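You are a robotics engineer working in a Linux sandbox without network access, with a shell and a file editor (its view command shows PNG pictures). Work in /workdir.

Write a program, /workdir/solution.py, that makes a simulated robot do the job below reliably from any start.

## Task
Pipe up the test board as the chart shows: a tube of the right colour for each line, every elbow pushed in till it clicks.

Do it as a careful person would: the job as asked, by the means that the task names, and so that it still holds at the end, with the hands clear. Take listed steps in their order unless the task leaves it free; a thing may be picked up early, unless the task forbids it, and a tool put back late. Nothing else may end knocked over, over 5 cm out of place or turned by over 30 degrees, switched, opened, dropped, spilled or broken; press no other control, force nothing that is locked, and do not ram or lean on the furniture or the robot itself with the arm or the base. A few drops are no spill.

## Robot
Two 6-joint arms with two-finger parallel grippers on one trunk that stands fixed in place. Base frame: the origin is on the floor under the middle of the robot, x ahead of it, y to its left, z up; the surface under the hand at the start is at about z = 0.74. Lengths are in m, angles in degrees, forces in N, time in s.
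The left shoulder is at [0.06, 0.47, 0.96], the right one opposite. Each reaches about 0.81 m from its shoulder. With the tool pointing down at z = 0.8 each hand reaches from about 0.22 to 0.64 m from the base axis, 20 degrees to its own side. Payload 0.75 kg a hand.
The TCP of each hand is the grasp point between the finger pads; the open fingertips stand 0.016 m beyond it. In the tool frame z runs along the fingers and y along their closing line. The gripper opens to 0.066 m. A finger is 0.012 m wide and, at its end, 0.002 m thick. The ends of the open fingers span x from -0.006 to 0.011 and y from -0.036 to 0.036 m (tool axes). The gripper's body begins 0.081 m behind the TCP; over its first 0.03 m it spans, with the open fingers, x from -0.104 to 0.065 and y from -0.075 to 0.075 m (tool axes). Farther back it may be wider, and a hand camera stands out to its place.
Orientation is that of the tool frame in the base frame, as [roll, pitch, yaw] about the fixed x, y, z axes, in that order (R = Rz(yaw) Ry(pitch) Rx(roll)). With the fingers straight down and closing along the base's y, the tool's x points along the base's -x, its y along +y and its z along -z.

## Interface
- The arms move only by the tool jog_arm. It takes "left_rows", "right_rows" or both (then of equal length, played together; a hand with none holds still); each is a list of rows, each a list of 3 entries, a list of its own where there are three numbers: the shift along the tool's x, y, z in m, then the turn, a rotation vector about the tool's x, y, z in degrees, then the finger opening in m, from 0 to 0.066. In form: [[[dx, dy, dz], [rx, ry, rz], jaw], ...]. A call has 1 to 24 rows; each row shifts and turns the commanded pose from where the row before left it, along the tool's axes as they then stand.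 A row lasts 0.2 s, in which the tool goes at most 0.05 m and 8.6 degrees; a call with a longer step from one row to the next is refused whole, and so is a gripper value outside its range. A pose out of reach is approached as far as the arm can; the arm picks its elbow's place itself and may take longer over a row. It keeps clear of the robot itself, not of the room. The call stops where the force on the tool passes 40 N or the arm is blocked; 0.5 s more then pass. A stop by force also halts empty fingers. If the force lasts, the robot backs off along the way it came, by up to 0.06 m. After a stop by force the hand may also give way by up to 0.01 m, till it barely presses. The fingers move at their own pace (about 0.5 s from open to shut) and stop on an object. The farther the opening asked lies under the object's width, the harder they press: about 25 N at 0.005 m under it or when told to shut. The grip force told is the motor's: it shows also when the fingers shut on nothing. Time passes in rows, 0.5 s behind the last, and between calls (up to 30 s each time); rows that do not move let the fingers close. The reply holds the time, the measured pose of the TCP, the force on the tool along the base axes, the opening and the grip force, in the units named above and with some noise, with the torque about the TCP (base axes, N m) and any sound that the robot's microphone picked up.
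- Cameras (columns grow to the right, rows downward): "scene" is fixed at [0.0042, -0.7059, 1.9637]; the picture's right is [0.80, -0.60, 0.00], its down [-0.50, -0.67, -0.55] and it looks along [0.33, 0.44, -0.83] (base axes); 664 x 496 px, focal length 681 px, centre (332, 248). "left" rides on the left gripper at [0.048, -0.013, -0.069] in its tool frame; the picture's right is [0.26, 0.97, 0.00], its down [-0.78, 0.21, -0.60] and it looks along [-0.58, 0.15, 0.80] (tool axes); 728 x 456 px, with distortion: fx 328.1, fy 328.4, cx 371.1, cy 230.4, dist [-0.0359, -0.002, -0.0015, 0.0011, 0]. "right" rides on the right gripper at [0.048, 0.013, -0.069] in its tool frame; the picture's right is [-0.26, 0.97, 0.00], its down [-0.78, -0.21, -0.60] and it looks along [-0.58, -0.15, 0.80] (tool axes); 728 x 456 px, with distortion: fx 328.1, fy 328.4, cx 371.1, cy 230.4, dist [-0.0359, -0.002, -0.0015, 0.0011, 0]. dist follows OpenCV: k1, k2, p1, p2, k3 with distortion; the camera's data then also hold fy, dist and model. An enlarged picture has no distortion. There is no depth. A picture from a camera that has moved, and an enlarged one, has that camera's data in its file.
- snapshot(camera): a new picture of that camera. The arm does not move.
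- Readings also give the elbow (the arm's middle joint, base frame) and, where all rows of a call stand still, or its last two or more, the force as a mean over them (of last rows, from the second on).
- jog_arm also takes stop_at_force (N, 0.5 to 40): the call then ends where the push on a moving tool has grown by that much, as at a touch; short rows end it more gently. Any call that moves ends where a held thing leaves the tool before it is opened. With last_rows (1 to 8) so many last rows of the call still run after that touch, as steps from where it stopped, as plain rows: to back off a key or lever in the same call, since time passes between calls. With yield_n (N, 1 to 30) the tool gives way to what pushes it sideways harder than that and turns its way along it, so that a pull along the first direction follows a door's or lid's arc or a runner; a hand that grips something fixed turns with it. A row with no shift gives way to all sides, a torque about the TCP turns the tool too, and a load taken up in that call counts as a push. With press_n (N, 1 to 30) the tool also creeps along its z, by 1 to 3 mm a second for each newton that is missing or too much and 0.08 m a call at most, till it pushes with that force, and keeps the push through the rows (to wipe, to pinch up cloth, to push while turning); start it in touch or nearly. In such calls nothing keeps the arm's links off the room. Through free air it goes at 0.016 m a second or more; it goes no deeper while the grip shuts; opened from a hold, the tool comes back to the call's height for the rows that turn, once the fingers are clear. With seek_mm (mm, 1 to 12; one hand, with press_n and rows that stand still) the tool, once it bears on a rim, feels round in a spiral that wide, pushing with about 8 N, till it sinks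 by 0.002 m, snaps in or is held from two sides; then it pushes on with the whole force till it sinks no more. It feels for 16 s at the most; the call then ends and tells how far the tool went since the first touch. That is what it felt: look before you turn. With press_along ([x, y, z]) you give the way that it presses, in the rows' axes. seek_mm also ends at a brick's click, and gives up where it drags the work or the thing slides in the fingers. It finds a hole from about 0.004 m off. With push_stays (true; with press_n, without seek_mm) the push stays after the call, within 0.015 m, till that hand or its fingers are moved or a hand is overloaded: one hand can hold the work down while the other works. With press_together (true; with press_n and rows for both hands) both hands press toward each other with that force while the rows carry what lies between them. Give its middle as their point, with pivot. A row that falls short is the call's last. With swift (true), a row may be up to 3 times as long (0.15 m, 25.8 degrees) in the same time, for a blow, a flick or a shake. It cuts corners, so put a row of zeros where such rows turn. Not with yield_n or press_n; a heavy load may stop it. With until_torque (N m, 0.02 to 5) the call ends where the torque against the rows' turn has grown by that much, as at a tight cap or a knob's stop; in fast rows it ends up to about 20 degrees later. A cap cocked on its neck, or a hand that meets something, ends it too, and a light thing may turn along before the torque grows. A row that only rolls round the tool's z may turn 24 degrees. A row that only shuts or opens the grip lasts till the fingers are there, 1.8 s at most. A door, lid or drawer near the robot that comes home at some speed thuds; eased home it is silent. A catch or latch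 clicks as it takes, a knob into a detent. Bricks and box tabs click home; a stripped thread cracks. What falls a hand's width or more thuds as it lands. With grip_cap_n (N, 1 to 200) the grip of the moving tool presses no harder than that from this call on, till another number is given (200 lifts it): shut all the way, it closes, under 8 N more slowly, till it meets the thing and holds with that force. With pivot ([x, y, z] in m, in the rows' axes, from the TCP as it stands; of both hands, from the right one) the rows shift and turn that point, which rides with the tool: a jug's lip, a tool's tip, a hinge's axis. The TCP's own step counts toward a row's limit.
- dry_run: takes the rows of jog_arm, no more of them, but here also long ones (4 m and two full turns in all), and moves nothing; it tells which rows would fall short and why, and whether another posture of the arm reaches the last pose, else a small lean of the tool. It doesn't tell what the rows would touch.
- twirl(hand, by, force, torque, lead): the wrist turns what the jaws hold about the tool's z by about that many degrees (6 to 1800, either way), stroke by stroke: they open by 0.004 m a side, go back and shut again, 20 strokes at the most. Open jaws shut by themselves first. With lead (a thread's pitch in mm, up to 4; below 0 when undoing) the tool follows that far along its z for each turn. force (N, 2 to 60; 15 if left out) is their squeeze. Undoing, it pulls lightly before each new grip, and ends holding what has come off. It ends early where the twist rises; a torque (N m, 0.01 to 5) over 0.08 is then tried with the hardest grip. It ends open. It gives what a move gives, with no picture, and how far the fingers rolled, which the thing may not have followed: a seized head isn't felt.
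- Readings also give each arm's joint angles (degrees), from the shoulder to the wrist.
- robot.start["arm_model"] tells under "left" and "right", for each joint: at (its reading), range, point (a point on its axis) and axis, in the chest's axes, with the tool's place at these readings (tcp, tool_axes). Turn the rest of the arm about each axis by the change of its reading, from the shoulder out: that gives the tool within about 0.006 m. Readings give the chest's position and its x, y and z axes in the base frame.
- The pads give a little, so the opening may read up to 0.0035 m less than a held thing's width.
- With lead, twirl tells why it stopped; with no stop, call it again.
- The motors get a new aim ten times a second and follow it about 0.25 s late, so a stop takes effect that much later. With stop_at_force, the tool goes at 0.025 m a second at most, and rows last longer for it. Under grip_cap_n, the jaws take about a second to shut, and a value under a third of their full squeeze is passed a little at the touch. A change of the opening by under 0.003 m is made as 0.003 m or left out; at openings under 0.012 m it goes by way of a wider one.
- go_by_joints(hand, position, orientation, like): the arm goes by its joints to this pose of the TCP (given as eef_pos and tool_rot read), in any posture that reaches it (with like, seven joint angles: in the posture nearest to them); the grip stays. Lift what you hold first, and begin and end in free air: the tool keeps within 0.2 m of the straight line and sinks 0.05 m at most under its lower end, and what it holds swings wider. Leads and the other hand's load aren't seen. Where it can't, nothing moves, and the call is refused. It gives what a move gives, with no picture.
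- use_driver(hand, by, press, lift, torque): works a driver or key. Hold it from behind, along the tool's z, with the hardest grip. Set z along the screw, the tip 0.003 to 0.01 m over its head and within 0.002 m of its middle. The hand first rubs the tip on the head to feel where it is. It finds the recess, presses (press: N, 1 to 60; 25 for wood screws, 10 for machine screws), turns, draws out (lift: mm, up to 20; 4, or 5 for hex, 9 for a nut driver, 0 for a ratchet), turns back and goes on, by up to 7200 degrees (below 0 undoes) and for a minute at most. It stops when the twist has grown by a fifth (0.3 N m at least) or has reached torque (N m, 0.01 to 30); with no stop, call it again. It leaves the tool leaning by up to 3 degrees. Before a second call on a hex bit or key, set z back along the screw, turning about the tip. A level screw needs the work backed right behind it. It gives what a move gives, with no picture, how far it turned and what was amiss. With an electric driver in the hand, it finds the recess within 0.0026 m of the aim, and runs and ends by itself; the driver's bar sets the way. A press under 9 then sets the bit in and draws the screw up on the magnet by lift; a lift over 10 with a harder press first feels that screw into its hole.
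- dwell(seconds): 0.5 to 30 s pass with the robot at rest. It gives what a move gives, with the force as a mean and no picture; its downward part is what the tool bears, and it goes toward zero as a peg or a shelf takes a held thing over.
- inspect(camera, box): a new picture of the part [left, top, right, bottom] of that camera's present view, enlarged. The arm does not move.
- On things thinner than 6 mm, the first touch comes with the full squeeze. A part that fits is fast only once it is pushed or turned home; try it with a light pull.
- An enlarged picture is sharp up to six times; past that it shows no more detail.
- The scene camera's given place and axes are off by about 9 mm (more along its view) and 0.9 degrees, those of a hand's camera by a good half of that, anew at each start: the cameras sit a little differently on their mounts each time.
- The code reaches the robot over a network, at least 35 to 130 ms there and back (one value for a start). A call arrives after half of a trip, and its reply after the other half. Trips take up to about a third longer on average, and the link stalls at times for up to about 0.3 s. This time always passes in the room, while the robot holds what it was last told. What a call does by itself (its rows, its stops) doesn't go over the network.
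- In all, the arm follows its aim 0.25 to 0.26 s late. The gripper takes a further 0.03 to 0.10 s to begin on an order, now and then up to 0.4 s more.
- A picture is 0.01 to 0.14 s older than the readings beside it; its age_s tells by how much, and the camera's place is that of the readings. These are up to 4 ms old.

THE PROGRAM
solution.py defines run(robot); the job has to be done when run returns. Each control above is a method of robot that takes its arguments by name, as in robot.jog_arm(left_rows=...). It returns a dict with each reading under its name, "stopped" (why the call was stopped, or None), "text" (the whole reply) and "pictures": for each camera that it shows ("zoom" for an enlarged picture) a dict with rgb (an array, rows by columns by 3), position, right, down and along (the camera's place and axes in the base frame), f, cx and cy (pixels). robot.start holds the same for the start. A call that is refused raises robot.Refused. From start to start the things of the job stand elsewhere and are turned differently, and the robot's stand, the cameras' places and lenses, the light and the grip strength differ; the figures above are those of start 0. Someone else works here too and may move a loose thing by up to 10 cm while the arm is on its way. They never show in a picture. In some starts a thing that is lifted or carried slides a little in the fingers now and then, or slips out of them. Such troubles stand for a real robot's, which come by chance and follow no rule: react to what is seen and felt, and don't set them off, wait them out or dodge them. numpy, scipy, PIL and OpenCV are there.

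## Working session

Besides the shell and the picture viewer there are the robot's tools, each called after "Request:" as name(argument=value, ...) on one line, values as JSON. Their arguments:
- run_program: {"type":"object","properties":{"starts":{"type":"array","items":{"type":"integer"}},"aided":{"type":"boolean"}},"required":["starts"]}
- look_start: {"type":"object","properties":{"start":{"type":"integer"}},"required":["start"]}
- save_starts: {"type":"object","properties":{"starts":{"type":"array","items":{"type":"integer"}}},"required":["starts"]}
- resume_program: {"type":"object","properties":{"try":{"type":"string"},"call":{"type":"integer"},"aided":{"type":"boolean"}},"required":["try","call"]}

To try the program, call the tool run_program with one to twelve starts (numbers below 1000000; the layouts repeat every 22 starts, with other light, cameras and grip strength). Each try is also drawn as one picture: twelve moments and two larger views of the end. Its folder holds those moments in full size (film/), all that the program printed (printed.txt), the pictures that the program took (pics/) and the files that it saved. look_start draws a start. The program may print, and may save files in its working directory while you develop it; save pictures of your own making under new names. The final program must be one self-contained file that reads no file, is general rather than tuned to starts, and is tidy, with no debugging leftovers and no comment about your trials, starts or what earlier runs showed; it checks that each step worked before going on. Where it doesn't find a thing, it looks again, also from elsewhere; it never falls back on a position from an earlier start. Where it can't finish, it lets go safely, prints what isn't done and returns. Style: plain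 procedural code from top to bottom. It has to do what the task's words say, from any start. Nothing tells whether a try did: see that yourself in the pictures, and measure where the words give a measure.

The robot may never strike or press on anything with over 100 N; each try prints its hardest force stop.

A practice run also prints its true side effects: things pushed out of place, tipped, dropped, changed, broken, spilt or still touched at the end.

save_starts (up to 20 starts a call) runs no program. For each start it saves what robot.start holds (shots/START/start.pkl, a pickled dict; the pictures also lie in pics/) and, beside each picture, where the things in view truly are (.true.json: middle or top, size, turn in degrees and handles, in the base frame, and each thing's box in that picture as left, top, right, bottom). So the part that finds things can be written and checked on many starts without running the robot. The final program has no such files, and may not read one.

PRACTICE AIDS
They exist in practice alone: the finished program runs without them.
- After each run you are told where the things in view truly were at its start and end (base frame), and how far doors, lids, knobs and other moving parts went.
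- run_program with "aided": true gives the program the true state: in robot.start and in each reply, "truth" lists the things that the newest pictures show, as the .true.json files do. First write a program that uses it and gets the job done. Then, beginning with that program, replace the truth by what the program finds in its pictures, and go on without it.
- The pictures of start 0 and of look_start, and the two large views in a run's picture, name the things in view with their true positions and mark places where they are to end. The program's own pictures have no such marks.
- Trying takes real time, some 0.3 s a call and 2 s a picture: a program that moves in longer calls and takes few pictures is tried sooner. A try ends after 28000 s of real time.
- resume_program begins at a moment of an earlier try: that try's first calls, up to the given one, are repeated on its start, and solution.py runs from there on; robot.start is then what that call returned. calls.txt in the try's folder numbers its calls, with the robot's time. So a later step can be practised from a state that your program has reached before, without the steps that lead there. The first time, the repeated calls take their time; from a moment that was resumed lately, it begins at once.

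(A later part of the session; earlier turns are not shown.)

View /workdir/tmp/a.png

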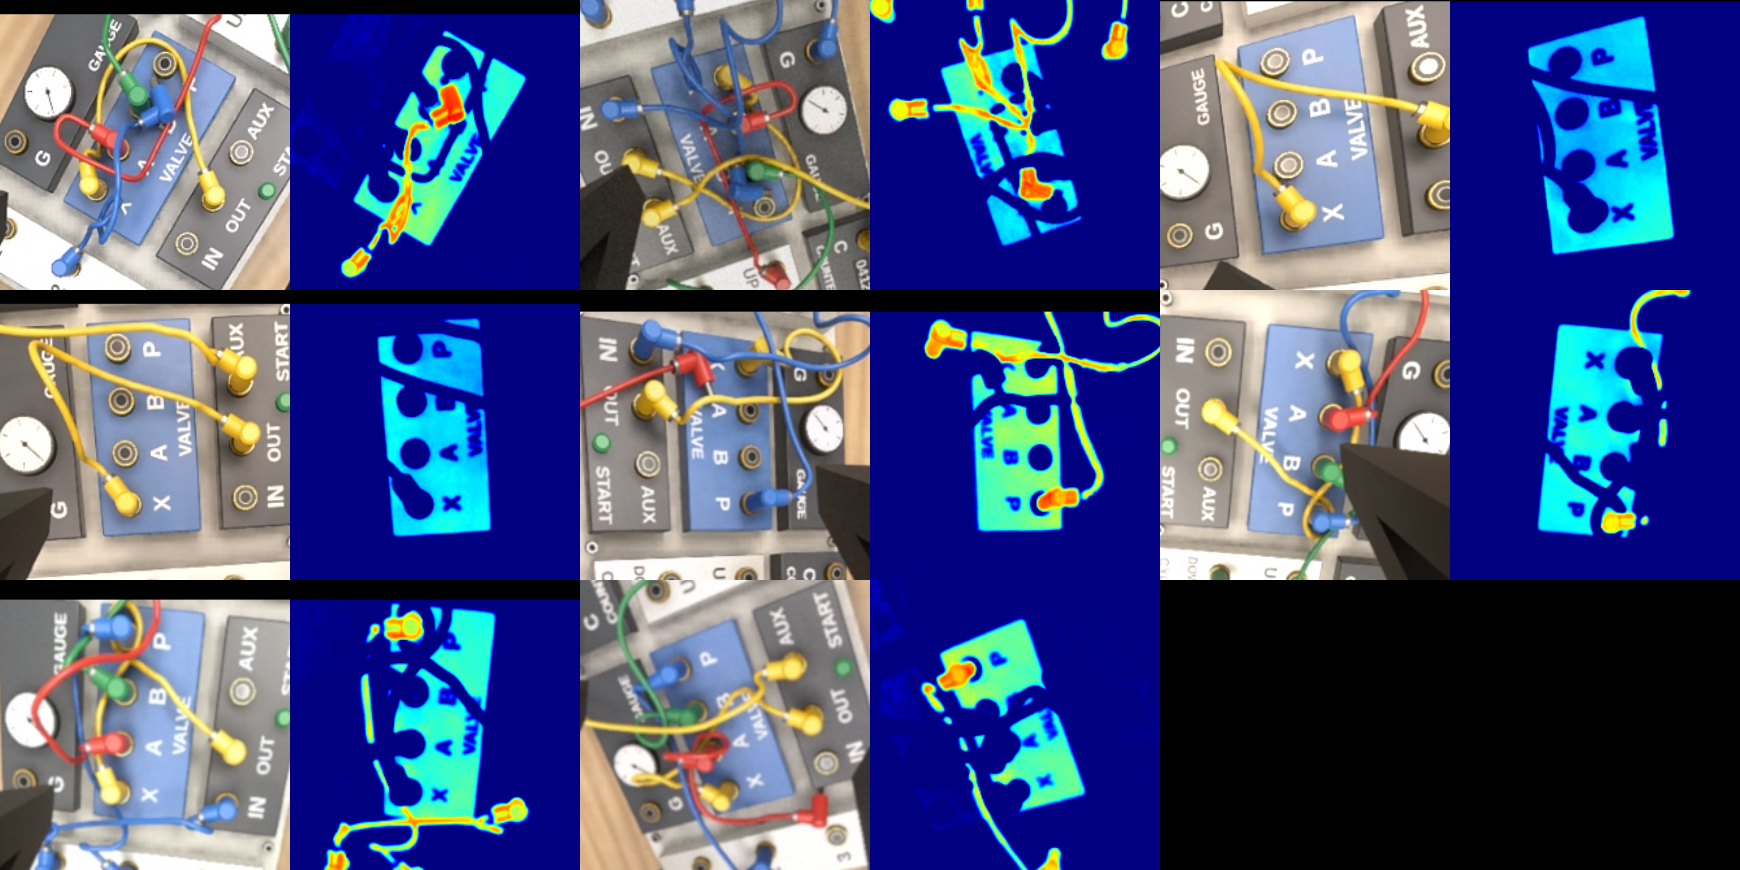

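```bash
cd /workdir; wc -l src/*.py; cat src/a_head.py src/b_move.py
```

```text
   181 src/a_head.py
   184 src/b_move.py
   232 src/b_room.py
    97 src/c_camera.py
   155 src/d_board.py
   169 src/e_elbow.py
   161 src/f_table.py
    87 src/f_z_chart.py
   392 src/g_take.py
   230 src/h_pick.py
   250 src/i_insert.py
    34 src/y_note.py
   261 src/z_main.py
  2433 total
"""Pipe up the pneumatic test board as its chart shows.

The hand cameras find the board, calibrate the arms on its ports and read the chart. Each tube is
then pinched off the table and passed between the hands till one holds an elbow by its body and the
other the far elbow by its stem. The first hand feels for the port's bore and pushes till it hears
the click, takes the second elbow over and seats it in the same way. Every step is checked by
picture, grip or sound; after a setback the work goes on from what the hands hold and the cameras see.

Lengths are in metres and angles in radians; a pose is a 4 x 4 matrix.
"""
import itertools
import time
from types import SimpleNamespace as Record

import cv2
import numpy as np
from scipy.spatial.transform import Rotation

cv2.setNumThreads(1)
DEG = np.pi / 180
HANDS = ("left", "right")
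OTHER = {"left": "right", "right": "left"}
UP = np.array([0.0, 0.0, 1.0])
FLAT = np.array([1.0, 1.0, 0.0])
world = Record()  # all that the program knows; filled by begin()


class Setback(Exception):
    """A step did not work out; the caller makes things safe and tries again."""


TROUBLES = Setback, ValueError, LookupError, cv2.error  # the others come of pictures that show nothing to go by


# ---------------------------------------------------------------- geometry

def unit(v):
    return v / np.maximum(np.linalg.norm(v, axis=-1, keepdims=True), 1e-12)


def length(v):
    return np.linalg.norm(v, axis=-1)


def turn(axis, angle):
    """Rotation matrices about the x, y or z axis (0, 1, 2)."""
    angle = np.asarray(angle, float)
    i, j = (axis + 1) % 3, (axis + 2) % 3
    rot = np.zeros(angle.shape + (3, 3))
    rot[..., axis, axis] = 1
    rot[..., i, i] = rot[..., j, j] = np.cos(angle)
    rot[..., j, i] = np.sin(angle)
    rot[..., i, j] = -rot[..., j, i]
    return rot


def frame(rot=np.eye(3), origin=(0, 0, 0)):
    rot, origin = np.asarray(rot, float), np.asarray(origin, float)
    pose = np.zeros(np.broadcast_shapes(rot.shape[:-2], origin.shape[:-1]) + (4, 4))
    pose[..., :3, :3], pose[..., :3, 3], pose[..., 3, 3] = rot, origin, 1
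    return pose


def inverse(pose):
    rot = np.swapaxes(pose[..., :3, :3], -1, -2)
    return frame(rot, -(rot @ pose[..., :3, 3:])[..., 0])


def place(pose, points):
    """Points given in the frame(s) `pose`, in the outer frame."""
    points = np.asarray(points, float)
    if points.ndim == 1:
        return pose[..., :3, :3] @ points + pose[..., :3, 3]
    return points @ np.swapaxes(pose[..., :3, :3], -1, -2) + pose[..., None, :3, 3]


def shifted(pose, shift):
    return frame(pose[..., :3, :3], pose[..., :3, 3] + shift)


def nudge(v):
    """The frame(s) of a rotation vector v[:3] and a shift v[3:6]."""
    rot = Rotation.from_rotvec(v[..., :3].reshape(-1, 3)).as_matrix()
    return frame(rot.reshape(v.shape[:-1] + (3, 3)), v[..., 3:6])


def rotvec(rot):
    return Rotation.from_matrix(rot).as_rotvec()


def nudge_between(a, b):
    """The six numbers of the nudge that takes the frame(s) a to b."""
    step = inverse(a) @ b
    return np.concatenate([rotvec(step[..., :3, :3]), step[..., :3, 3]], axis=-1)


def misfit(a, b):
    """Distance and angle between two poses."""
    return length(a[:3, 3] - b[:3, 3]), length(rotvec(a[:3, :3].T @ b[:3, :3]))


def angle_between(a, b):
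    return np.arccos(np.clip(np.sum(unit(a) * unit(b), axis=-1), -1, 1))


def lattice(middle, half, step):
    return middle + np.stack(np.meshgrid(*[np.arange(-h, h + step / 2, step) for h in half], indexing="ij"), axis=-1)


def improve(x, errors, slack, stiffness):
    """One robust Gauss-Newton step for the unknowns x, which `stiffness` ties to zero; and their cost before it."""
    probes = 0.0002 * np.eye(len(stiffness) + 1, len(stiffness), -1)
    error = errors(x[..., None, :] + probes)
    error, slope = error[..., 0, :], (error[..., 1:, :] - error[..., :1, :]) / 0.0002
    weighted = slope / (1 + (error[..., None, :] / slack) ** 2)
    step = np.linalg.solve(weighted @ np.swapaxes(slope, -1, -2) + np.diag(stiffness),
                           weighted @ error[..., None] + (stiffness * x)[..., None])[..., 0]
    return x - step, np.log1p((error / slack) ** 2).sum(axis=-1) + x ** 2 @ stiffness / slack ** 2


# ---------------------------------------------------------------- arm kinematics

SIDE = {"left": -1, "right": 1}
UPPER_ARM = np.array([0.05955, 0.0, 0.3])
FOREARM, WRIST_TO_TCP = 0.3, 0.1997
JOINT_LOW = np.array([-170, -30, 20, -168, 14, -170]) * DEG
JOINT_HIGH = np.array([170, 66, 152, 168, 121, 170]) * DEG


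def arm_chain(hand, q):
    """The arm's middle joint, its wrist and the tool's pose at joint angles q."""
    side = SIDE[hand]
    base = turn(2, side * q[..., 0])
    fore = base @ turn(1, q[..., 1] + q[..., 2])
    rot = fore @ turn(2, side * q[..., 3]) @ turn(1, q[..., 4]) @ turn(2, side * q[..., 5])
    middle = world.shoulder[hand] + base @ turn(1, q[..., 1]) @ UPPER_ARM
    wrist = middle + FOREARM * fore[..., 2]
    return middle, wrist, frame(rot, wrist + WRIST_TO_TCP * rot[..., 2])


def forward(hand, q):
    return arm_chain(hand, q)[2]


def solve_joints(hand, pose):
    """Joint angles for the tool pose(s), and the margin to the nearest joint limit."""
    side, upper = SIDE[hand], length(UPPER_ARM)
    kink = np.arctan2(UPPER_ARM[0], UPPER_ARM[2])
    wrist = pose[..., :3, 3] - WRIST_TO_TCP * pose[..., :3, 2] - world.shoulder[hand]
    cosine = (length(wrist) ** 2 - upper ** 2 - FOREARM ** 2) / (2 * upper * FOREARM)
    bend = np.arccos(np.clip(cosine, -1, 1))
    swing = np.arctan2(wrist[..., 1], wrist[..., 0])
    lean = (np.arctan2(length(wrist[..., :2]), wrist[..., 2])
            - np.arctan2(FOREARM * np.sin(bend), upper + FOREARM * np.cos(bend)))
    rest = np.swapaxes(turn(2, swing) @ turn(1, lean + bend), -1, -2) @ pose[..., :3, :3]
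    q = np.stack([side * swing, lean - kink, bend + kink,
                  side * np.arctan2(rest[..., 1, 2], rest[..., 0, 2]),
                  np.arccos(np.clip(rest[..., 2, 2], -1, 1)),
                  side * np.arctan2(rest[..., 2, 1], -rest[..., 2, 0])], axis=-1)
    return q, np.where(cosine > 1, -1.0, joint_margin(hand, q))


def joint_margin(hand, q):
    read = q - world.offset[hand]
    return np.minimum(read - JOINT_LOW, JOINT_HIGH - read).min(axis=-1)


def joints_for_reading(hand, near, pose):
    """The joint readings near `near` that go with the finer reading of the tool's pose."""
    poses = forward(hand, near + np.vstack([np.zeros(6), 1e-5 * np.eye(6)]))
    poses = np.concatenate([poses, pose[None]])
    gaps = np.hstack([(poses[1:, :3, 3] - poses[0, :3, 3]) / 1e-4,
                      rotvec(poses[1:, :3, :3] @ poses[0, :3, :3].T) / (0.04 * DEG)])
    slope = gaps[:6].T / 1e-5
    return near + np.linalg.solve(slope.T @ slope + np.eye(6) / (0.1 * DEG) ** 2, slope.T @ gaps[6])


def tool_pose(point, tilt, heading, roll):
    """The tool at `point`, tilted from straight down toward `heading`, rolled about itself."""
    return frame(turn(2, heading) @ turn(1, np.pi - np.asarray(tilt)) @ turn(2, roll), point)


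# ---------------------------------------------------------------- moving

JAW_OPEN = 0.066
STICTION = np.array([0.15, 0.05, 0.36, 0.2, 0.2, 0.23]) * DEG  # half of each joint's dead band
DRAG = np.array([0, 1.42, 0.22, 0, 0, 0]) * DEG  # what a metre of lever adds to that
SAG = np.array([0, 2.1, 1.35, 2.5, 1.2, 0]) * DEG  # how far each joint gives way for a metre of lever


def read_pose(reply, hand):
    rot = Rotation.from_euler("xyz", reply[hand + "_tool_rot"], degrees=True).as_matrix()
    return frame(rot, reply[hand + "_eef_pos"])


def listen(reply):
    """Keep in mind that an elbow was heard to click home or to pop out."""
    world.heard |= {sound for sound in ("snap", "pop") if sound in str(reply.get("heard"))}
    return reply


def take_readings(reply):
    world.reply, world.still = listen(reply), False
    for hand in HANDS:
        near = np.delete(reply[hand + "_joint angles"], 2) * DEG
        world.read[hand] = joints_for_reading(hand, near, read_pose(reply, hand))
    return reply


def joints(hand):
    return world.read[hand] + world.offset[hand]


def tool(hand):
    """Where the tool truly is."""
    return forward(hand, joints(hand))


def opening(hand):
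    return world.reply[hand + "_opening"]


def slopes(hand, q, point=(0, 0, 0)):
    """How a point of the tool moves with each joint."""
    spots = place(forward(hand, q + 1e-5 * np.eye(7, 6, -1)), point)
    return (spots[1:] - spots[0]) / 1e-5


def sag(hand, q):
    """How far each joint's command has to lead for the arm's weight alone."""
    return SAG * slopes(hand, q)[:, 2]


def stiction(hand, q):
    """How much farther each joint's command has to lead before the joint moves."""
    return STICTION + DRAG * np.abs(slopes(hand, q)[:, 2])


def rows_through(hand, path):
    """Rows that take a hand's command along joint angles; what rounding drops from a row goes into the next."""
    pose, rows = forward(hand, world.command[hand]), []
    for target in forward(hand, path):
        step = nudge_between(pose, target)
        shift, twist = step[3:].round(4), (step[:3] / DEG).round(1)
        rows.append([shift.tolist(), twist.tolist(), world.jaw[hand]])
        pose = pose @ nudge(np.append(twist * DEG, shift))
    world.command[hand] = solve_joints(hand, pose)[0]
    return rows


def postures_at(path, marks, places):
    """The joint angles at places on a path whose postures lie at `marks`."""
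    return np.stack([np.interp(places, marks, column) for column in path.T], axis=1)


def rows_needed(hand, path, stride):
    """What share of a row each step of a fine path takes."""
    poses = forward(hand, path)
    steps = nudge_between(poses[:-1], poses[1:])
    return np.maximum.reduce([length(steps[:, 3:]) / stride, length(steps[:, :3]) / (7.5 * DEG),
                              np.abs(np.diff(path, axis=0)).max(axis=1) / (12 * DEG)])


def send(paths, stride=0.04, rest=0):
    """Play paths of commanded joint angles, one for each hand that is to move; the hands keep in step."""
    paths = {hand: postures_at(np.vstack([world.command[hand], path]), np.linspace(0, 1, len(path) + 1), np.linspace(0, 1, 24 * len(path) + 1))
             for hand, path in paths.items()}
    marks = np.append(0, np.cumsum(np.max([rows_needed(hand, path, stride) for hand, path in paths.items()], axis=0) + 1e-9))
    count = int(marks[-1] * 1.05) + 1
    speed = np.concatenate([[0.5], np.ones(count - 1), [0.5]]) if count > 1 else np.ones(1)
    places = marks[-1] * np.append(np.cumsum(speed) / speed.sum(), np.ones(rest))
    for first in range(0, len(places), 24):
        jog({hand: rows_through(hand, postures_at(path, marks, places[first:first + 24])) for hand, path in paths.items()})


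def jog(rows, **options):
    """Play rows; if they are cut short, give the arms a known command again."""
    try:
        reply = take_readings(world.robot.jog_arm(**{hand + "_rows": rows[hand] for hand in rows}, **options))
        trouble = reply["stopped"] or next((key for key in reply if "out of reach" in key), None)
    except world.robot.Refused as refusal:
        trouble = str(refusal)
    if trouble:
        world.command, world.adrift = dict(world.read), set(HANDS)
        restart_commands()
        raise Setback(trouble)


def restart_commands():
    """Rows only tell steps, so send each arm whose command is in doubt to the pose that it has."""
    for hand in sorted(world.adrift):
        command = world.read[hand] + sag(hand, world.read[hand])
        pose = forward(hand, command)
        try:
            reply = world.robot.go_by_joints(hand=hand, position=pose[:3, 3].tolist(), like=world.reply[hand + "_joint angles"],
                                             orientation=Rotation.from_matrix(pose[:3, :3]).as_euler("xyz", degrees=True).tolist())
        except world.robot.Refused:
            note("REFUSED", hand)
            continue
        world.command[hand] = command
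        if not take_readings(reply)["stopped"]:
            world.adrift.discard(hand)


def commands_for(hand, path):
    """Commands that bring the joints along `path` in spite of their weight and friction.

    A short correction had better fall short than overshoot."""
    least, path = 0.8 if len(path) < 4 else 1, np.vstack([joints(hand), path])
    lead = world.command[hand] - world.read[hand] - sag(hand, path[0])
    commands = []
    for before, after in zip(path[:-1], path[1:]):
        step, band = after - before, stiction(hand, after)
        wanted = np.sign(step) * np.where(np.abs(step) > 2 * DEG, band, np.clip(np.sign(step) * lead, least * band, band + 0.45 * DEG))
        lead = lead + np.minimum(np.abs(step) / (0.1 * DEG), 1) * (wanted - lead)
        commands.append(after - world.offset[hand] + sag(hand, after) + lead)
    return np.array(commands)


def follow(paths, **options):
    """Move along paths of true joint angles."""
    send({hand: commands_for(hand, path) for hand, path in paths.items()}, **options)


def straight(hand, target, start=None):
    """Joint angles along the straight way to a tool pose, or None where it cannot be gone."""
    start = tool(hand) if start is None else start
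    distance, angle = misfit(start, target)
    share = np.linspace(0, 1, int(max(distance / 0.02, angle / (8 * DEG))) + 2)[:, None]
    rot = Rotation.from_rotvec(share * rotvec(start[:3, :3].T @ target[:3, :3])).as_matrix()
    poses = frame(start[:3, :3] @ rot, start[:3, 3] + share * (target[:3, 3] - start[:3, 3]))
    q, margin = solve_joints(hand, poses)
    if margin[1:].min() < min(margin[0], 0) - 3 * DEG or np.abs(np.diff(q, axis=0)).max() > 45 * DEG:
        return None
    return q[1:]


def glide(hand, target, **options):
    path = straight(hand, target)
    if path is None:
        raise Setback("a pose is out of reach")
    follow({hand: path}, **options)


def draw_back(hand, shift):
    """Shift a hand as far along a way as its arm allows."""
    for share in (1, 0.6, 0.3):
        path = straight(hand, shifted(tool(hand), share * shift))
        if path is not None:
            return follow({hand: path}, stride=0.02)


def settle(hand, target, tolerance=0.0008, tries=5):
    """Bring the fingertips to a pose in free air, correcting by the readings."""
    for _ in range(tries):
        distance, angle = misfit(tool(hand), target)
        if distance < tolerance and angle < 1.5 * DEG:
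            break
        glide(hand, target, stride=0.015)
    return misfit(tool(hand), target)[0]


def set_jaw(hand, width):
    world.jaw[hand] = float(width)
    jog({hand: [[[0, 0, 0], [0, 0, 0], float(width)]] * 2})
```

```bash
cd /workdir; cat src/i_insert.py src/z_main.py src/y_note.py
```

```text
# ---------------------------------------------------------------- pushing an elbow home

STIFFNESS = np.array([240, 240, 240, 90, 90, 30])  # of the joints, in N m per radian
BEARINGS = np.arange(0, 360, 5) * DEG
LEANS = np.array([30, 35, 40]) * DEG


def seatings(hand, port, elbow):
    """Tool poses that seat an elbow, held as given, in a port, one for each bearing of its arm; and their costs."""
    seats = frame(turn(2, BEARINGS) @ turn(0, np.pi), seat_of(port))
    poses = seats @ inverse(elbow)
    q, costs = posture_cost(hand, poses)
    middles, radii = arm_balls(hand, q, 0.026)
    gaps = room_distance(middles) - radii
    costs = 3 * (costs + posture_cost(hand, shifted(poses, 0.05 * UP))[1]) + 300 * np.maximum(0, 0.012 - gaps[:, FINGER_BALLS:].min(axis=1))
    for other in (other for line in world.lines if port in line.ports for other in line.ports if other != port):
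        chord = seat_of(other) - place(seats, OUTLET)
        if other in world.filled:
            costs += 100 * np.maximum(0, length(chord + 0.05 * UP) - SPAN + 0.01)
        costs += 4 * np.maximum(0, -np.sum(unit(chord) * seats[:, :3, 0], axis=1) - 0.3)
    tube = place(seats, np.linspace([0.01, 0, 0], [0.07, 0, 0], 13))
    for other in PORTS:
        if other != port:
            near = np.exp(-(length((tube - mouth(other))[..., :2]) / 0.015) ** 2) * np.linspace(1, 0.3, 13)
            costs = costs + (1 if other in world.filled else 5) * near.max(axis=1)
    return poses, np.where(gaps.min(axis=1) > -0.002, costs, np.inf)


def seating_cost(hand, port, elbow):
    """How hard it is to seat an elbow, held as given, going by the better of the bearings."""
    return np.minimum(np.sort(seatings(hand, port, elbow)[1])[:8], 10).mean()


def stretch():
    """Draw the tube straight between the hands, to take out the bends that it has kept."""
    draw = world.dice
    middles, rot = draw.uniform([0.33, -0.06, 0.92], [0.5, 0.06, 1.15], (20000, 3)), Rotation.random(20000, random_state=draw).as_matrix()
    poses, costs = {}, 0
    for hand, way in zip(HANDS, (0, np.pi)):
        awry = draw.normal(0, 0.3, (20000, 3)) * [0, 1, 1]
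        end = frame(rot @ turn(2, way), middles) @ frame(turn(0, draw.uniform(-np.pi, np.pi, 20000)), (0.0015 - TAUT / 2, 0, 0))
        poses[hand] = end @ frame(Rotation.from_rotvec(awry).as_matrix()) @ inverse(frame(origin=OUTLET)) @ inverse(world.grip[hand].elbow)
        costs = costs + 2 * length(awry) ** 2
    world.span = TAUT
    try:
        go_to_first(best_postures(poses, costs), "straighten the tube", stride=0.025)
    finally:
        world.span = SPAN


def over_port(hand, port):
    """Bring the elbow over a port, with the other hand's camera on it; returns the bearing of its arm."""
    poses, costs = seatings(hand, port, world.grip[hand].elbow)

    def choices():
        for n in np.argsort(costs + restlessness(len(costs)))[:30]:
            if np.isfinite(costs[n]):
                q = solve_joints(hand, shifted(poses[n], (SEATED + 0.04) * UP))[0]
                points = np.vstack([place(forward(hand, q) @ world.grip[hand].elbow, CORE[2:6]), mouth(port) + 0.006 * AROUND * FLAT])
                views = view_postures(OTHER[hand], points[:8], 0.21, [camera_at(hand, q)[:3, 3]], 35, {hand: q})
                for _, goals in itertools.islice(views, 1):
                    yield n, goals
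    return BEARINGS[go_to_first(choices(), "port " + port, stride=0.03)]


def aligned_on(view, port):
    """A view, shifted so that the port's ring is exactly where the board's plan has it."""
    if view is not None:
        rings = find_rings(view, frame(origin=mouth(port)), 0.016, 0.016, 0.0004)
        note("ring", view.hand, rings[length(rings) < 0.004] * 1000)
        for ring in rings[length(rings) < 0.004][:1]:
            view.pose = shifted(view.pose, -ring)
    return view


def stem_tip(hand, port):
    """Where the tip of the held elbow's stem is, from a port's mouth."""
    return place(held_elbow(hand), STEM_TIP) - mouth(port)


def upright(hand, port, offset):
    """The tool pose that holds the elbow upright with the stem's tip at `offset` from a port's mouth."""
    elbow = frame(turn(2, world.bearing) @ turn(0, np.pi), mouth(port) + offset + STEM_TIP[2] * UP)
    return elbow @ inverse(world.grip[hand].elbow)


def bear(hand, pose, force):
    """Bring the tool to a pose and have the held elbow's stem bear there with a force."""
    q, further = (solve_joints(hand, shifted(pose, way * unit(force)))[0] for way in (0, 0.002))
    flex = slopes(hand, q, place(world.grip[hand].elbow, STEM_TIP)) @ force / STIFFNESS
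    lead = stiction(hand, q) * np.clip((further - joints(hand)) / (0.15 * DEG), -1, 1) * np.any(force)
    send({hand: (q - world.offset[hand] + sag(hand, q) + lead + flex)[None]}, stride=0.004, rest=1)
    check_grips()


def press(hand, port, offset, force):
    """Hold the elbow upright with the stem's tip at `offset` from a port's mouth, and push with a force."""
    bear(hand, upright(hand, port, offset), force)
    note("press", offset * 1000, force, "tip", stem_tip(hand, port) * 1000, world.reply[hand + "_ft_force"])


def see_at_port(hand, port):
    """Measure where the held elbow is from a port, with both cameras."""
    middle = (mouth(port) + held_elbow(hand)[:3, 3]) / 2
    see_held(hand, [aligned_on(close_up(side, middle, 0.04), port) for side in HANDS])


def hover(hand, port, height):
    """Bring the stem's tip just over a port."""
    for _ in range(4):
        glide(hand, upright(hand, port, height * UP), stride=0.006)
        if length(stem_tip(hand, port) - height * UP) < 0.0015:
            break


def brush_aside(hand, port):
    """Circle round a port with the stem, to push away any tube that runs over it; wider on later visits."""
    hover(hand, port, 0.004)
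    ways = turn(2, world.dice.uniform(0, 2 * np.pi) + np.arange(0, 400, 30) * DEG)[:, :, 0]
    wide = (world.visits[port] > 1) & (room_distance(mouth(port) + 0.018 * ways + 0.003 * UP) > 0.005)
    spots = np.where(wide, 0.018, 0.011)[:, None] * ways + 0.003 * UP
    spots = np.vstack([spots, spots[-1] + 0.004 * UP, 0.006 * UP])
    q, margin = solve_joints(hand, np.array([upright(hand, port, spot) for spot in spots]))
    note("hover", stem_tip(hand, port) * 1000)
    follow({hand: q[margin > -2 * DEG]}, stride=0.006)
    note("brushed", stem_tip(hand, port) * 1000)


def feel_for_bore(hand, port, stray):
    """Set the stem down on a port and slide it to and fro till it sinks in."""
    hover(hand, port, 0.002)
    note("above", np.zeros(3), stem_tip(hand, port) * 1000)
    press(hand, port, stem_tip(hand, port) * FLAT, -3 * UP)
    rim = -0.0022
    for sweep in range(5):
        tip = stem_tip(hand, port)
        if tip[2] < rim:
            if length(tip[:2]) > 0.0045:
                break
            for force in (8, 12):
                press(hand, port, stem_tip(hand, port), -force * UP)
            tip = stem_tip(hand, port)
            if tip[2] < -0.0052:
                return True
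            rim = tip[2]
        if sweep == 4 or tip[2] > 0.002 and sweep > 1:
            break
        through = world.dice.normal(0, stray * (sweep > 0), 3) * FLAT
        way = unit(through - tip * FLAT) * (length(tip[:2]) > 0.0015 or sweep > 0)
        press(hand, port, through + 0.001 * way + min(tip[2], 0) * UP, 1.5 * way - 4.5 * UP)
    return False


def enter(hand, port):
    """Put the held elbow's stem into the mouth of a port; True if it went in."""
    world.bearing = over_port(hand, port)
    see_held(hand, views_of_held(hand))
    world.entered = True
    world.visits[port] += 1
    for attempt in range(3):
        glide(hand, upright(hand, port, 0.014 * UP), stride=0.01)
        see_at_port(hand, port)
        brush_aside(hand, port)
        if feel_for_bore(hand, port, 0.001 + 0.0004 * attempt):
            return True
        if not lift_off(hand, port):
            break
    return False


def is_in_bore(hand, port):
    tip = stem_tip(hand, port)
    return -SEATED - 0.0015 < tip[2] < -0.002 and length(tip[:2]) < 0.005 and angle_between(held_elbow(hand)[:3, 2], -UP) < 11 * DEG


def push_home(hand, port):
    """Push straight down with a growing force till the elbow clicks; where it sticks, look and right it."""
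    for attempt, forces in enumerate(((14, 17), (12, 16, 20), (16, 20, 24))[:2 + (world.visits[port] > 2)]):
        if attempt or length(stem_tip(hand, port)[:2]) > 0.0015:
            see_at_port(hand, port)
            note("righted", attempt, stem_tip(hand, port) * 1000, held_elbow(hand)[:2, 2] / DEG)
        over = stem_tip(hand, port) * FLAT
        for force in forces:
            if "snap" in world.heard or not is_in_bore(hand, port):
                return
            press(hand, port, over + stem_tip(hand, port)[2] * UP, -force * UP)
        if "snap" in world.heard:
            return
        bear(hand, tool(hand), 0 * UP)


def lift_off(hand, port):
    """Draw the held elbow straight up till its stem is clear of a port; False if it sticks."""
    for force in (5, 8, 11, 14, 17, 20):
        if stem_tip(hand, port)[2] < 0.002:
            bear(hand, tool(hand), force * UP)
            note("pull", force, stem_tip(hand, port) * 1000)
    return stem_tip(hand, port)[2] > 0


def release(hand):
    """Let go of an elbow that is in a port, and lift the hand off it."""
    if world.grip[hand]:
        bear(hand, tool(hand), 0 * UP)
    world.grip[hand] = None
    set_jaw(hand, 0.026)
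    draw_back(hand, 0.05 * UP)


def back_out(hand, port):
    """Take an elbow that has not clicked away from its port; where it sticks, leave it to be gripped anew."""
    if lift_off(hand, port):
        world.entered = False
        draw_back(hand, 0.035 * UP)
    else:
        release(hand)


def take_again(hand, port):
    """Take an elbow again that may have been left standing in its port."""
    try:
        elbow, tube = find_elbow(hand, seat_of(port), 0.015, 40)
    except Setback:
        world.entered = False
        raise
    if elbow[2, 2] > -0.95 or length(place(elbow, STEM_TIP) - mouth(port)) > 0.016:
        world.entered = False
        raise Setback(f"the elbow has come out of port {port}")
    world.bearing = np.arctan2(elbow[1, 0], elbow[0, 0])
    take_standing(hand, elbow, tube)


def seat(hand, port):
    """Put the held elbow into a port, push it home and let go of it; or go on with that where it broke off."""
    if not world.entered:
        world.heard.discard("snap")
        if enter(hand, port):
            push_home(hand, port)
    elif not world.grip[hand] and "snap" not in world.heard:
        take_again(hand, port)
        push_home(hand, port)
    if "snap" not in world.heard:
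        back_out(hand, port)
        raise Setback(f"the elbow did not click into port {port}")
    release(hand)
    world.filled.add(port)
    world.entered = False
    world.anchor = None if world.filled.issuperset(world.line.ports) else seat_of(port)


# ---------------------------------------------------------------- the job

def park(hand):
    travel(hand, tool_pose([0.33, -0.42 * SIDE[hand], 1.02], 10 * DEG, 0, 0))


def make_room(hand):
    """Draw a hand back to its own side, turning it as little as may be."""
    if -SIDE[hand] * tool(hand)[1, 3] < 0.25:
        spots = world.dice.uniform([0.25, 0.25, 0.95], [0.45, 0.4, 1.15], (300, 3)) * [1, -SIDE[hand], 1]
        poses = forward(hand, reach_with_wrist(hand, spots, joints(hand)[3:] * world.dice.uniform(0.6, 1, (300, 3))))
        go_to_first(best_postures({hand: poses}, np.zeros(300)), "make room")


def body_option(hand, port):
    """The grip on an elbow's body; the grasps with which the hand can seat it in a port are the cheapest."""
    grasps = body_grasps(np.append(LEANS, np.array([-25, 20, 55, 70, 90, 110]) * DEG))
    costs = np.array([seating_cost(hand, port, inverse(grasp)) for grasp in grasps[:len(LEANS)]])
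    return "body", grasps, np.append(np.minimum(costs - costs.min(), 2), [2.5] * (len(grasps) - len(LEANS)))


def reach_cost(hand, port):
    return min(seating_cost(hand, port, inverse(grasp)) for grasp in body_grasps(LEANS))


def can_seat(hand, port):
    """Whether a hand holds the elbow so that it can well be seated in a port."""
    grip = world.grip[hand]
    return grip.kind == "body" and seating_cost(hand, port, grip.elbow) < reach_cost(hand, port) + 2


def take_other_end(taker):
    """Let the tube hang straight down from the other hand, and take its lower elbow by the stem."""
    world.hanging = world.hanging * UP
    make_room(taker)
    bring_outlet(OTHER[taker], meeting_points(4000), 0, "let the tube hang")
    take_free_end(taker, [stem_option()], True)


def take_first_end(picker, inserter, port):
    """Pass a tube that has just been picked up to the other hand: by the near elbow, or failing that the far one."""
    taker, free = OTHER[picker], world.anchor is None
    if free and world.mishaps in (2, 4, 5):
        return take_other_end(taker)
    options = [body_option(inserter, port)] if taker == inserter and (world.mishaps < 3 or not free) else []
    present(picker)
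    take_free_end(taker, options + [stem_option()] * (free or taker != inserter), False)
    let_go(picker)


def open_ports(line):
    return [port for port in line.ports if port not in world.filled]


def in_order(lines):
    """The lines, those first whose ports would be covered by the tubes of the others."""
    ends = np.array([[PORTS[port] for port in line.ports] for line in lines])
    chords = np.linspace(ends[:, 0], ends[:, 1], 20, axis=1)
    covers = np.exp(-(length(chords[:, None, None] - ends[:, :, None]).min(axis=-1) / 0.03) ** 2).sum(axis=-1)
    return [lines[n] for n in np.argsort(covers.sum(axis=1) - covers.sum(axis=0))]


def open_lines():
    """The lines still to do; those whose tube had to be put down come last."""
    return sorted((line for line in world.lines if open_ports(line)), key=lambda line: line.put_down)


def next_tube(areas):
    """Area, hand, tube, grasp and line to go on with: a tube that lies on top and is easy to take."""
    options, lines = [], open_lines()
    for area in areas:
        tubes = world.tubes[area]
        for tube, hand in itertools.product(tubes, pickers(area)):
            wanted = [line for line in lines if line.colour == tube.colour and tube.ports == world.filled & set(line.ports)]
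            aside = np.abs(place(inverse(world.board), tube.line)[:, 0]).min()
            if wanted and (area != "board" or tube.ports or aside < 0.15 and tube.colour in world.strayed):
                grasp = tube_grasp(hand, tube, tubes)
                cost = (min(grasp.cost, 50) + 4 * burden(tube, tubes) + max(0, -tube.score - 5) + 0.5 * lines.index(wanted[0])
                        + sum(length(tube.line - spot).min() < 0.01 for spot in world.missed))
                if area == "board":
                    cost += min(reach_cost(hand, open_ports(wanted[0])[0]), 6) if tube.ports else 30 * aside
                options.append((cost, (area, hand, tube, grasp, wanted[0])))
    return min(options, key=lambda option: option[0], default=(0, None))[1]


def choose_tube():
    """Look for the next tube: first over the board if one may have come to lie there, then on the sides."""
    if world.strayed or "pop" in world.heard or any(len(open_ports(line)) == 1 for line in world.lines):
        survey("board")
        choice = next_tube(["board"])
        if choice:
            return choice
        world.strayed = set()
    while True:
        for area in sorted(world.unsure):
            survey(area)
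            world.unsure.discard(area)
        choice = next_tube(HANDS)
        if not choice:
            world.unsure, world.strayed = set(HANDS), set(COLOURS)
            raise Setback("no tube was found for a line")
        if choice[0] == world.last_survey:
            return choice
        world.unsure.add(choice[0])


def fetch_tube():
    """Choose the next tube and its line, and pick it up."""
    world.anchor = None
    area, hand, tube, grasp, line = choose_tube()
    world.line, world.colour, world.last_survey, world.stretched, world.steps = line, line.colour, None, False, 0
    line.inserter = min(HANDS, key=lambda side: sum(reach_cost(side, port) for port in open_ports(line))
                        - 3 * (side == hand and bool(tube.ports)))
    line.ports.sort(key=lambda port: length(mouth(port)[:2] - [0.35, 0]))
    note("next", hand, line, grasp.cost, burden(tube, world.tubes[area]))
    world.missed.append(grasp.path[grasp.at] if np.isfinite(grasp.cost) else tube.line[0])
    park(OTHER[hand])
    if world.mishaps % 4 == 3 or not unrack(hand, tube):
        if not np.isfinite(grasp.cost):
            raise Setback("the tube lies out of reach")
        world.anchor = next((seat_of(port) for port in tube.ports), None)
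        pick(hand, grasp)
        world.tubes[area] = [other for other in world.tubes[area] if other is not tube]
        world.strayed.discard(line.colour)
    world.missed.pop()


def start_afresh():
    """Put down a tube with which there is no getting on."""
    world.line.put_down += 1
    if world.entered or world.mishaps > 8:
        world.entered = False
        world.strayed.add(world.colour)
        for hand in holders():
            let_go(hand)
    if len(holders()) == 2:
        give_up_end(world.line.inserter)
    for hand in holders():
        put_down(hand)


def next_step():
    """Do what comes next, going by what the hands hold."""
    check_grips()
    for hand in HANDS:
        if not world.grip[hand] and room_gaps(arm_balls(hand, joints(hand))) < 0.015:
            draw_back(hand, 0.04 * UP)
    if not holders() and not world.entered:
        return fetch_tube()
    world.steps += 1
    inserter, helper, port = world.line.inserter, OTHER[world.line.inserter], open_ports(world.line)[0]
    pinching = [hand for hand in holders() if world.grip[hand].kind == "tube"]
    if world.entered and (world.mishaps < 8 or "snap" in world.heard):
        seat(inserter, port)
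    elif world.mishaps > (2 if pinching and world.anchor is not None else 5) or world.steps > 30:
        start_afresh()
    elif pinching and len(holders()) == 2:
        give_up_end(pinching[0])
    elif pinching:
        take_first_end(pinching[0], inserter, port)
    elif holders() == [helper]:
        take_over(inserter, *body_option(inserter, port))
    elif len(holders()) == 2:
        if not world.stretched:
            world.stretched = True
            stretch()
        if can_seat(inserter, port) and world.mishaps < 2:
            seat(inserter, port)
        else:
            give_up_end(inserter)
    elif can_seat(inserter, port) and world.anchor is None:
        take_other_end(helper)
    elif can_seat(inserter, port) and world.mishaps != 3:
        seat(inserter, port)
    elif world.grip[inserter].kind == "body" and (world.anchor is not None or world.mishaps < 2):
        take_over(helper, *stem_option())
    else:
        take_other_end(helper)


def begin(robot):
    start = robot.start
    world.robot = robot
    world.shoulder = {hand: np.round(start["chest position"], 3) + start["arm_model"][hand]["point"][1] for hand in HANDS}
    world.offset = {hand: np.zeros(6) for hand in HANDS}
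    world.mount = {hand: nominal_mount(hand) for hand in HANDS}
    world.calibration = np.zeros(31)
    world.board = frame(turn(2, -np.pi / 2), [0.46, -0.03, TABLE_Z + PORT_HEIGHT])
    world.chart, world.chart_box = chart_pose(world.board, np.zeros(3)), ((-0.36, -0.17, -0.3), (0.36, 0.15, 0.03))
    world.read = {}
    world.dice = np.random.default_rng(0)
    world.grip = {hand: None for hand in HANDS}
    world.tubes = {area: [] for area in HANDS + ("board",)}
    world.unsure, world.last_survey, world.strayed, world.missed = set(HANDS), None, set(), []
    world.lines, world.line, world.filled, world.entered = [], None, set(), False
    world.visits = dict.fromkeys(PORTS, 0)
    world.anchor, world.span, world.heard, world.mishaps = None, SPAN, set(), 0
    take_readings(start)
    world.command, world.adrift = dict(world.read), set(HANDS)
    world.jaw = {hand: JAW_OPEN for hand in HANDS}
    world.camera_bias = {hand: start["pictures"][hand]["position"] - (tool(hand) @ world.mount[hand])[:3, 3]
                         for hand in HANDS}
    world.lens = {hand: make_view(hand, start["pictures"][hand]) for hand in HANDS}


def prepare():
    """Calibrate the arms and read the chart."""
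    for tries_left in (2, 1, 0):
        try:
            calibrate()
            world.lines = in_order(read_chart())
            return
        except TROUBLES:
            note("SETBACK", trouble())
            world.mishaps += 1
            if not tries_left:
                raise


def work():
    """Take step after step till all lines are done; after a setback, go on from where things stand."""
    world.mishaps = 0
    for _ in range(300):
        checkpoint()
        try:
            if not open_lines() and "pop" not in world.heard:
                return
            next_step() if open_lines() else survey("board")
            world.mishaps = 0
        except TROUBLES:
            note("SETBACK", trouble())
            world.mishaps += 1
            if world.mishaps > 20:
                raise
    raise Setback("there were too many setbacks")


def clear_hands():
    """Put down what is still held, and draw both hands back to their sides."""
    for _ in range(3):
        try:
            if holders():
                start_afresh()
            for hand in sorted(HANDS, key=lambda hand: SIDE[hand] * tool(hand)[1, 3]):
                park(hand)
            return
        except TROUBLES:
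            world.mishaps += 5


def run(robot):
    begin(robot)
    try:
        prepare()
        work()
    except TROUBLES as setback:
        left = ", ".join("-".join(line.ports) for line in open_lines()) or "all lines"
        print(f"Not done: {left} ({setback}).")
    clear_hands()


def note(*words, views=None, elbow=None, image=None, keep=None):
    import draw, pickle
    robot = world.robot
    if not hasattr(robot, "say"):
        return print(*words)
    robot.say(*[np.round(w, 4) if isinstance(w, (float, np.floating, np.ndarray)) else w for w in words])
    if views:
        cv2.imwrite(f"n{robot.n:04d}_{words[0]}.jpg", np.hstack([draw.overlay(v, elbow) for v in views]))
        pickle.dump(([dict(vars(v), rgb=cv2.imencode(".jpg", v.rgb, [1, 97, cv2.IMWRITE_JPEG_SAMPLING_FACTOR, 0x111111])[1]) for v in views], elbow, world.colour),
                    open(f"v{robot.n:04d}_{words[0]}.pkl", "wb"))
    if keep:
        pickle.dump(([dict(vars(v), rgb=cv2.imencode(".jpg", v.rgb, [1, 97, cv2.IMWRITE_JPEG_SAMPLING_FACTOR, 0x111111])[1]) for v in keep], set(world.filled), None),
                    open(f"v{robot.n:04d}_{words[0]}.pkl", "wb"))
    if image is not None:
        cv2.imwrite(f"n{robot.n:04d}_{words[0]}.jpg", image)


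def trouble():
    import sys, traceback
    e = sys.exc_info()[1]
    return e if isinstance(e, Setback) else "CRASH " + traceback.format_exc()


def checkpoint():
    import harness, sys
    robot = world.robot
    if hasattr(robot, "say"):
        robot.say("== step", {h: g and g.kind for h, g in world.grip.items()}, "anchor" * (world.anchor is not None), len(world.filled))
        harness.save(sys.modules["sol"], f"cp{robot.n:04d}.pkl")
        robot.steps += 1
        if robot.stop():
            raise SystemError("dev stop")
```

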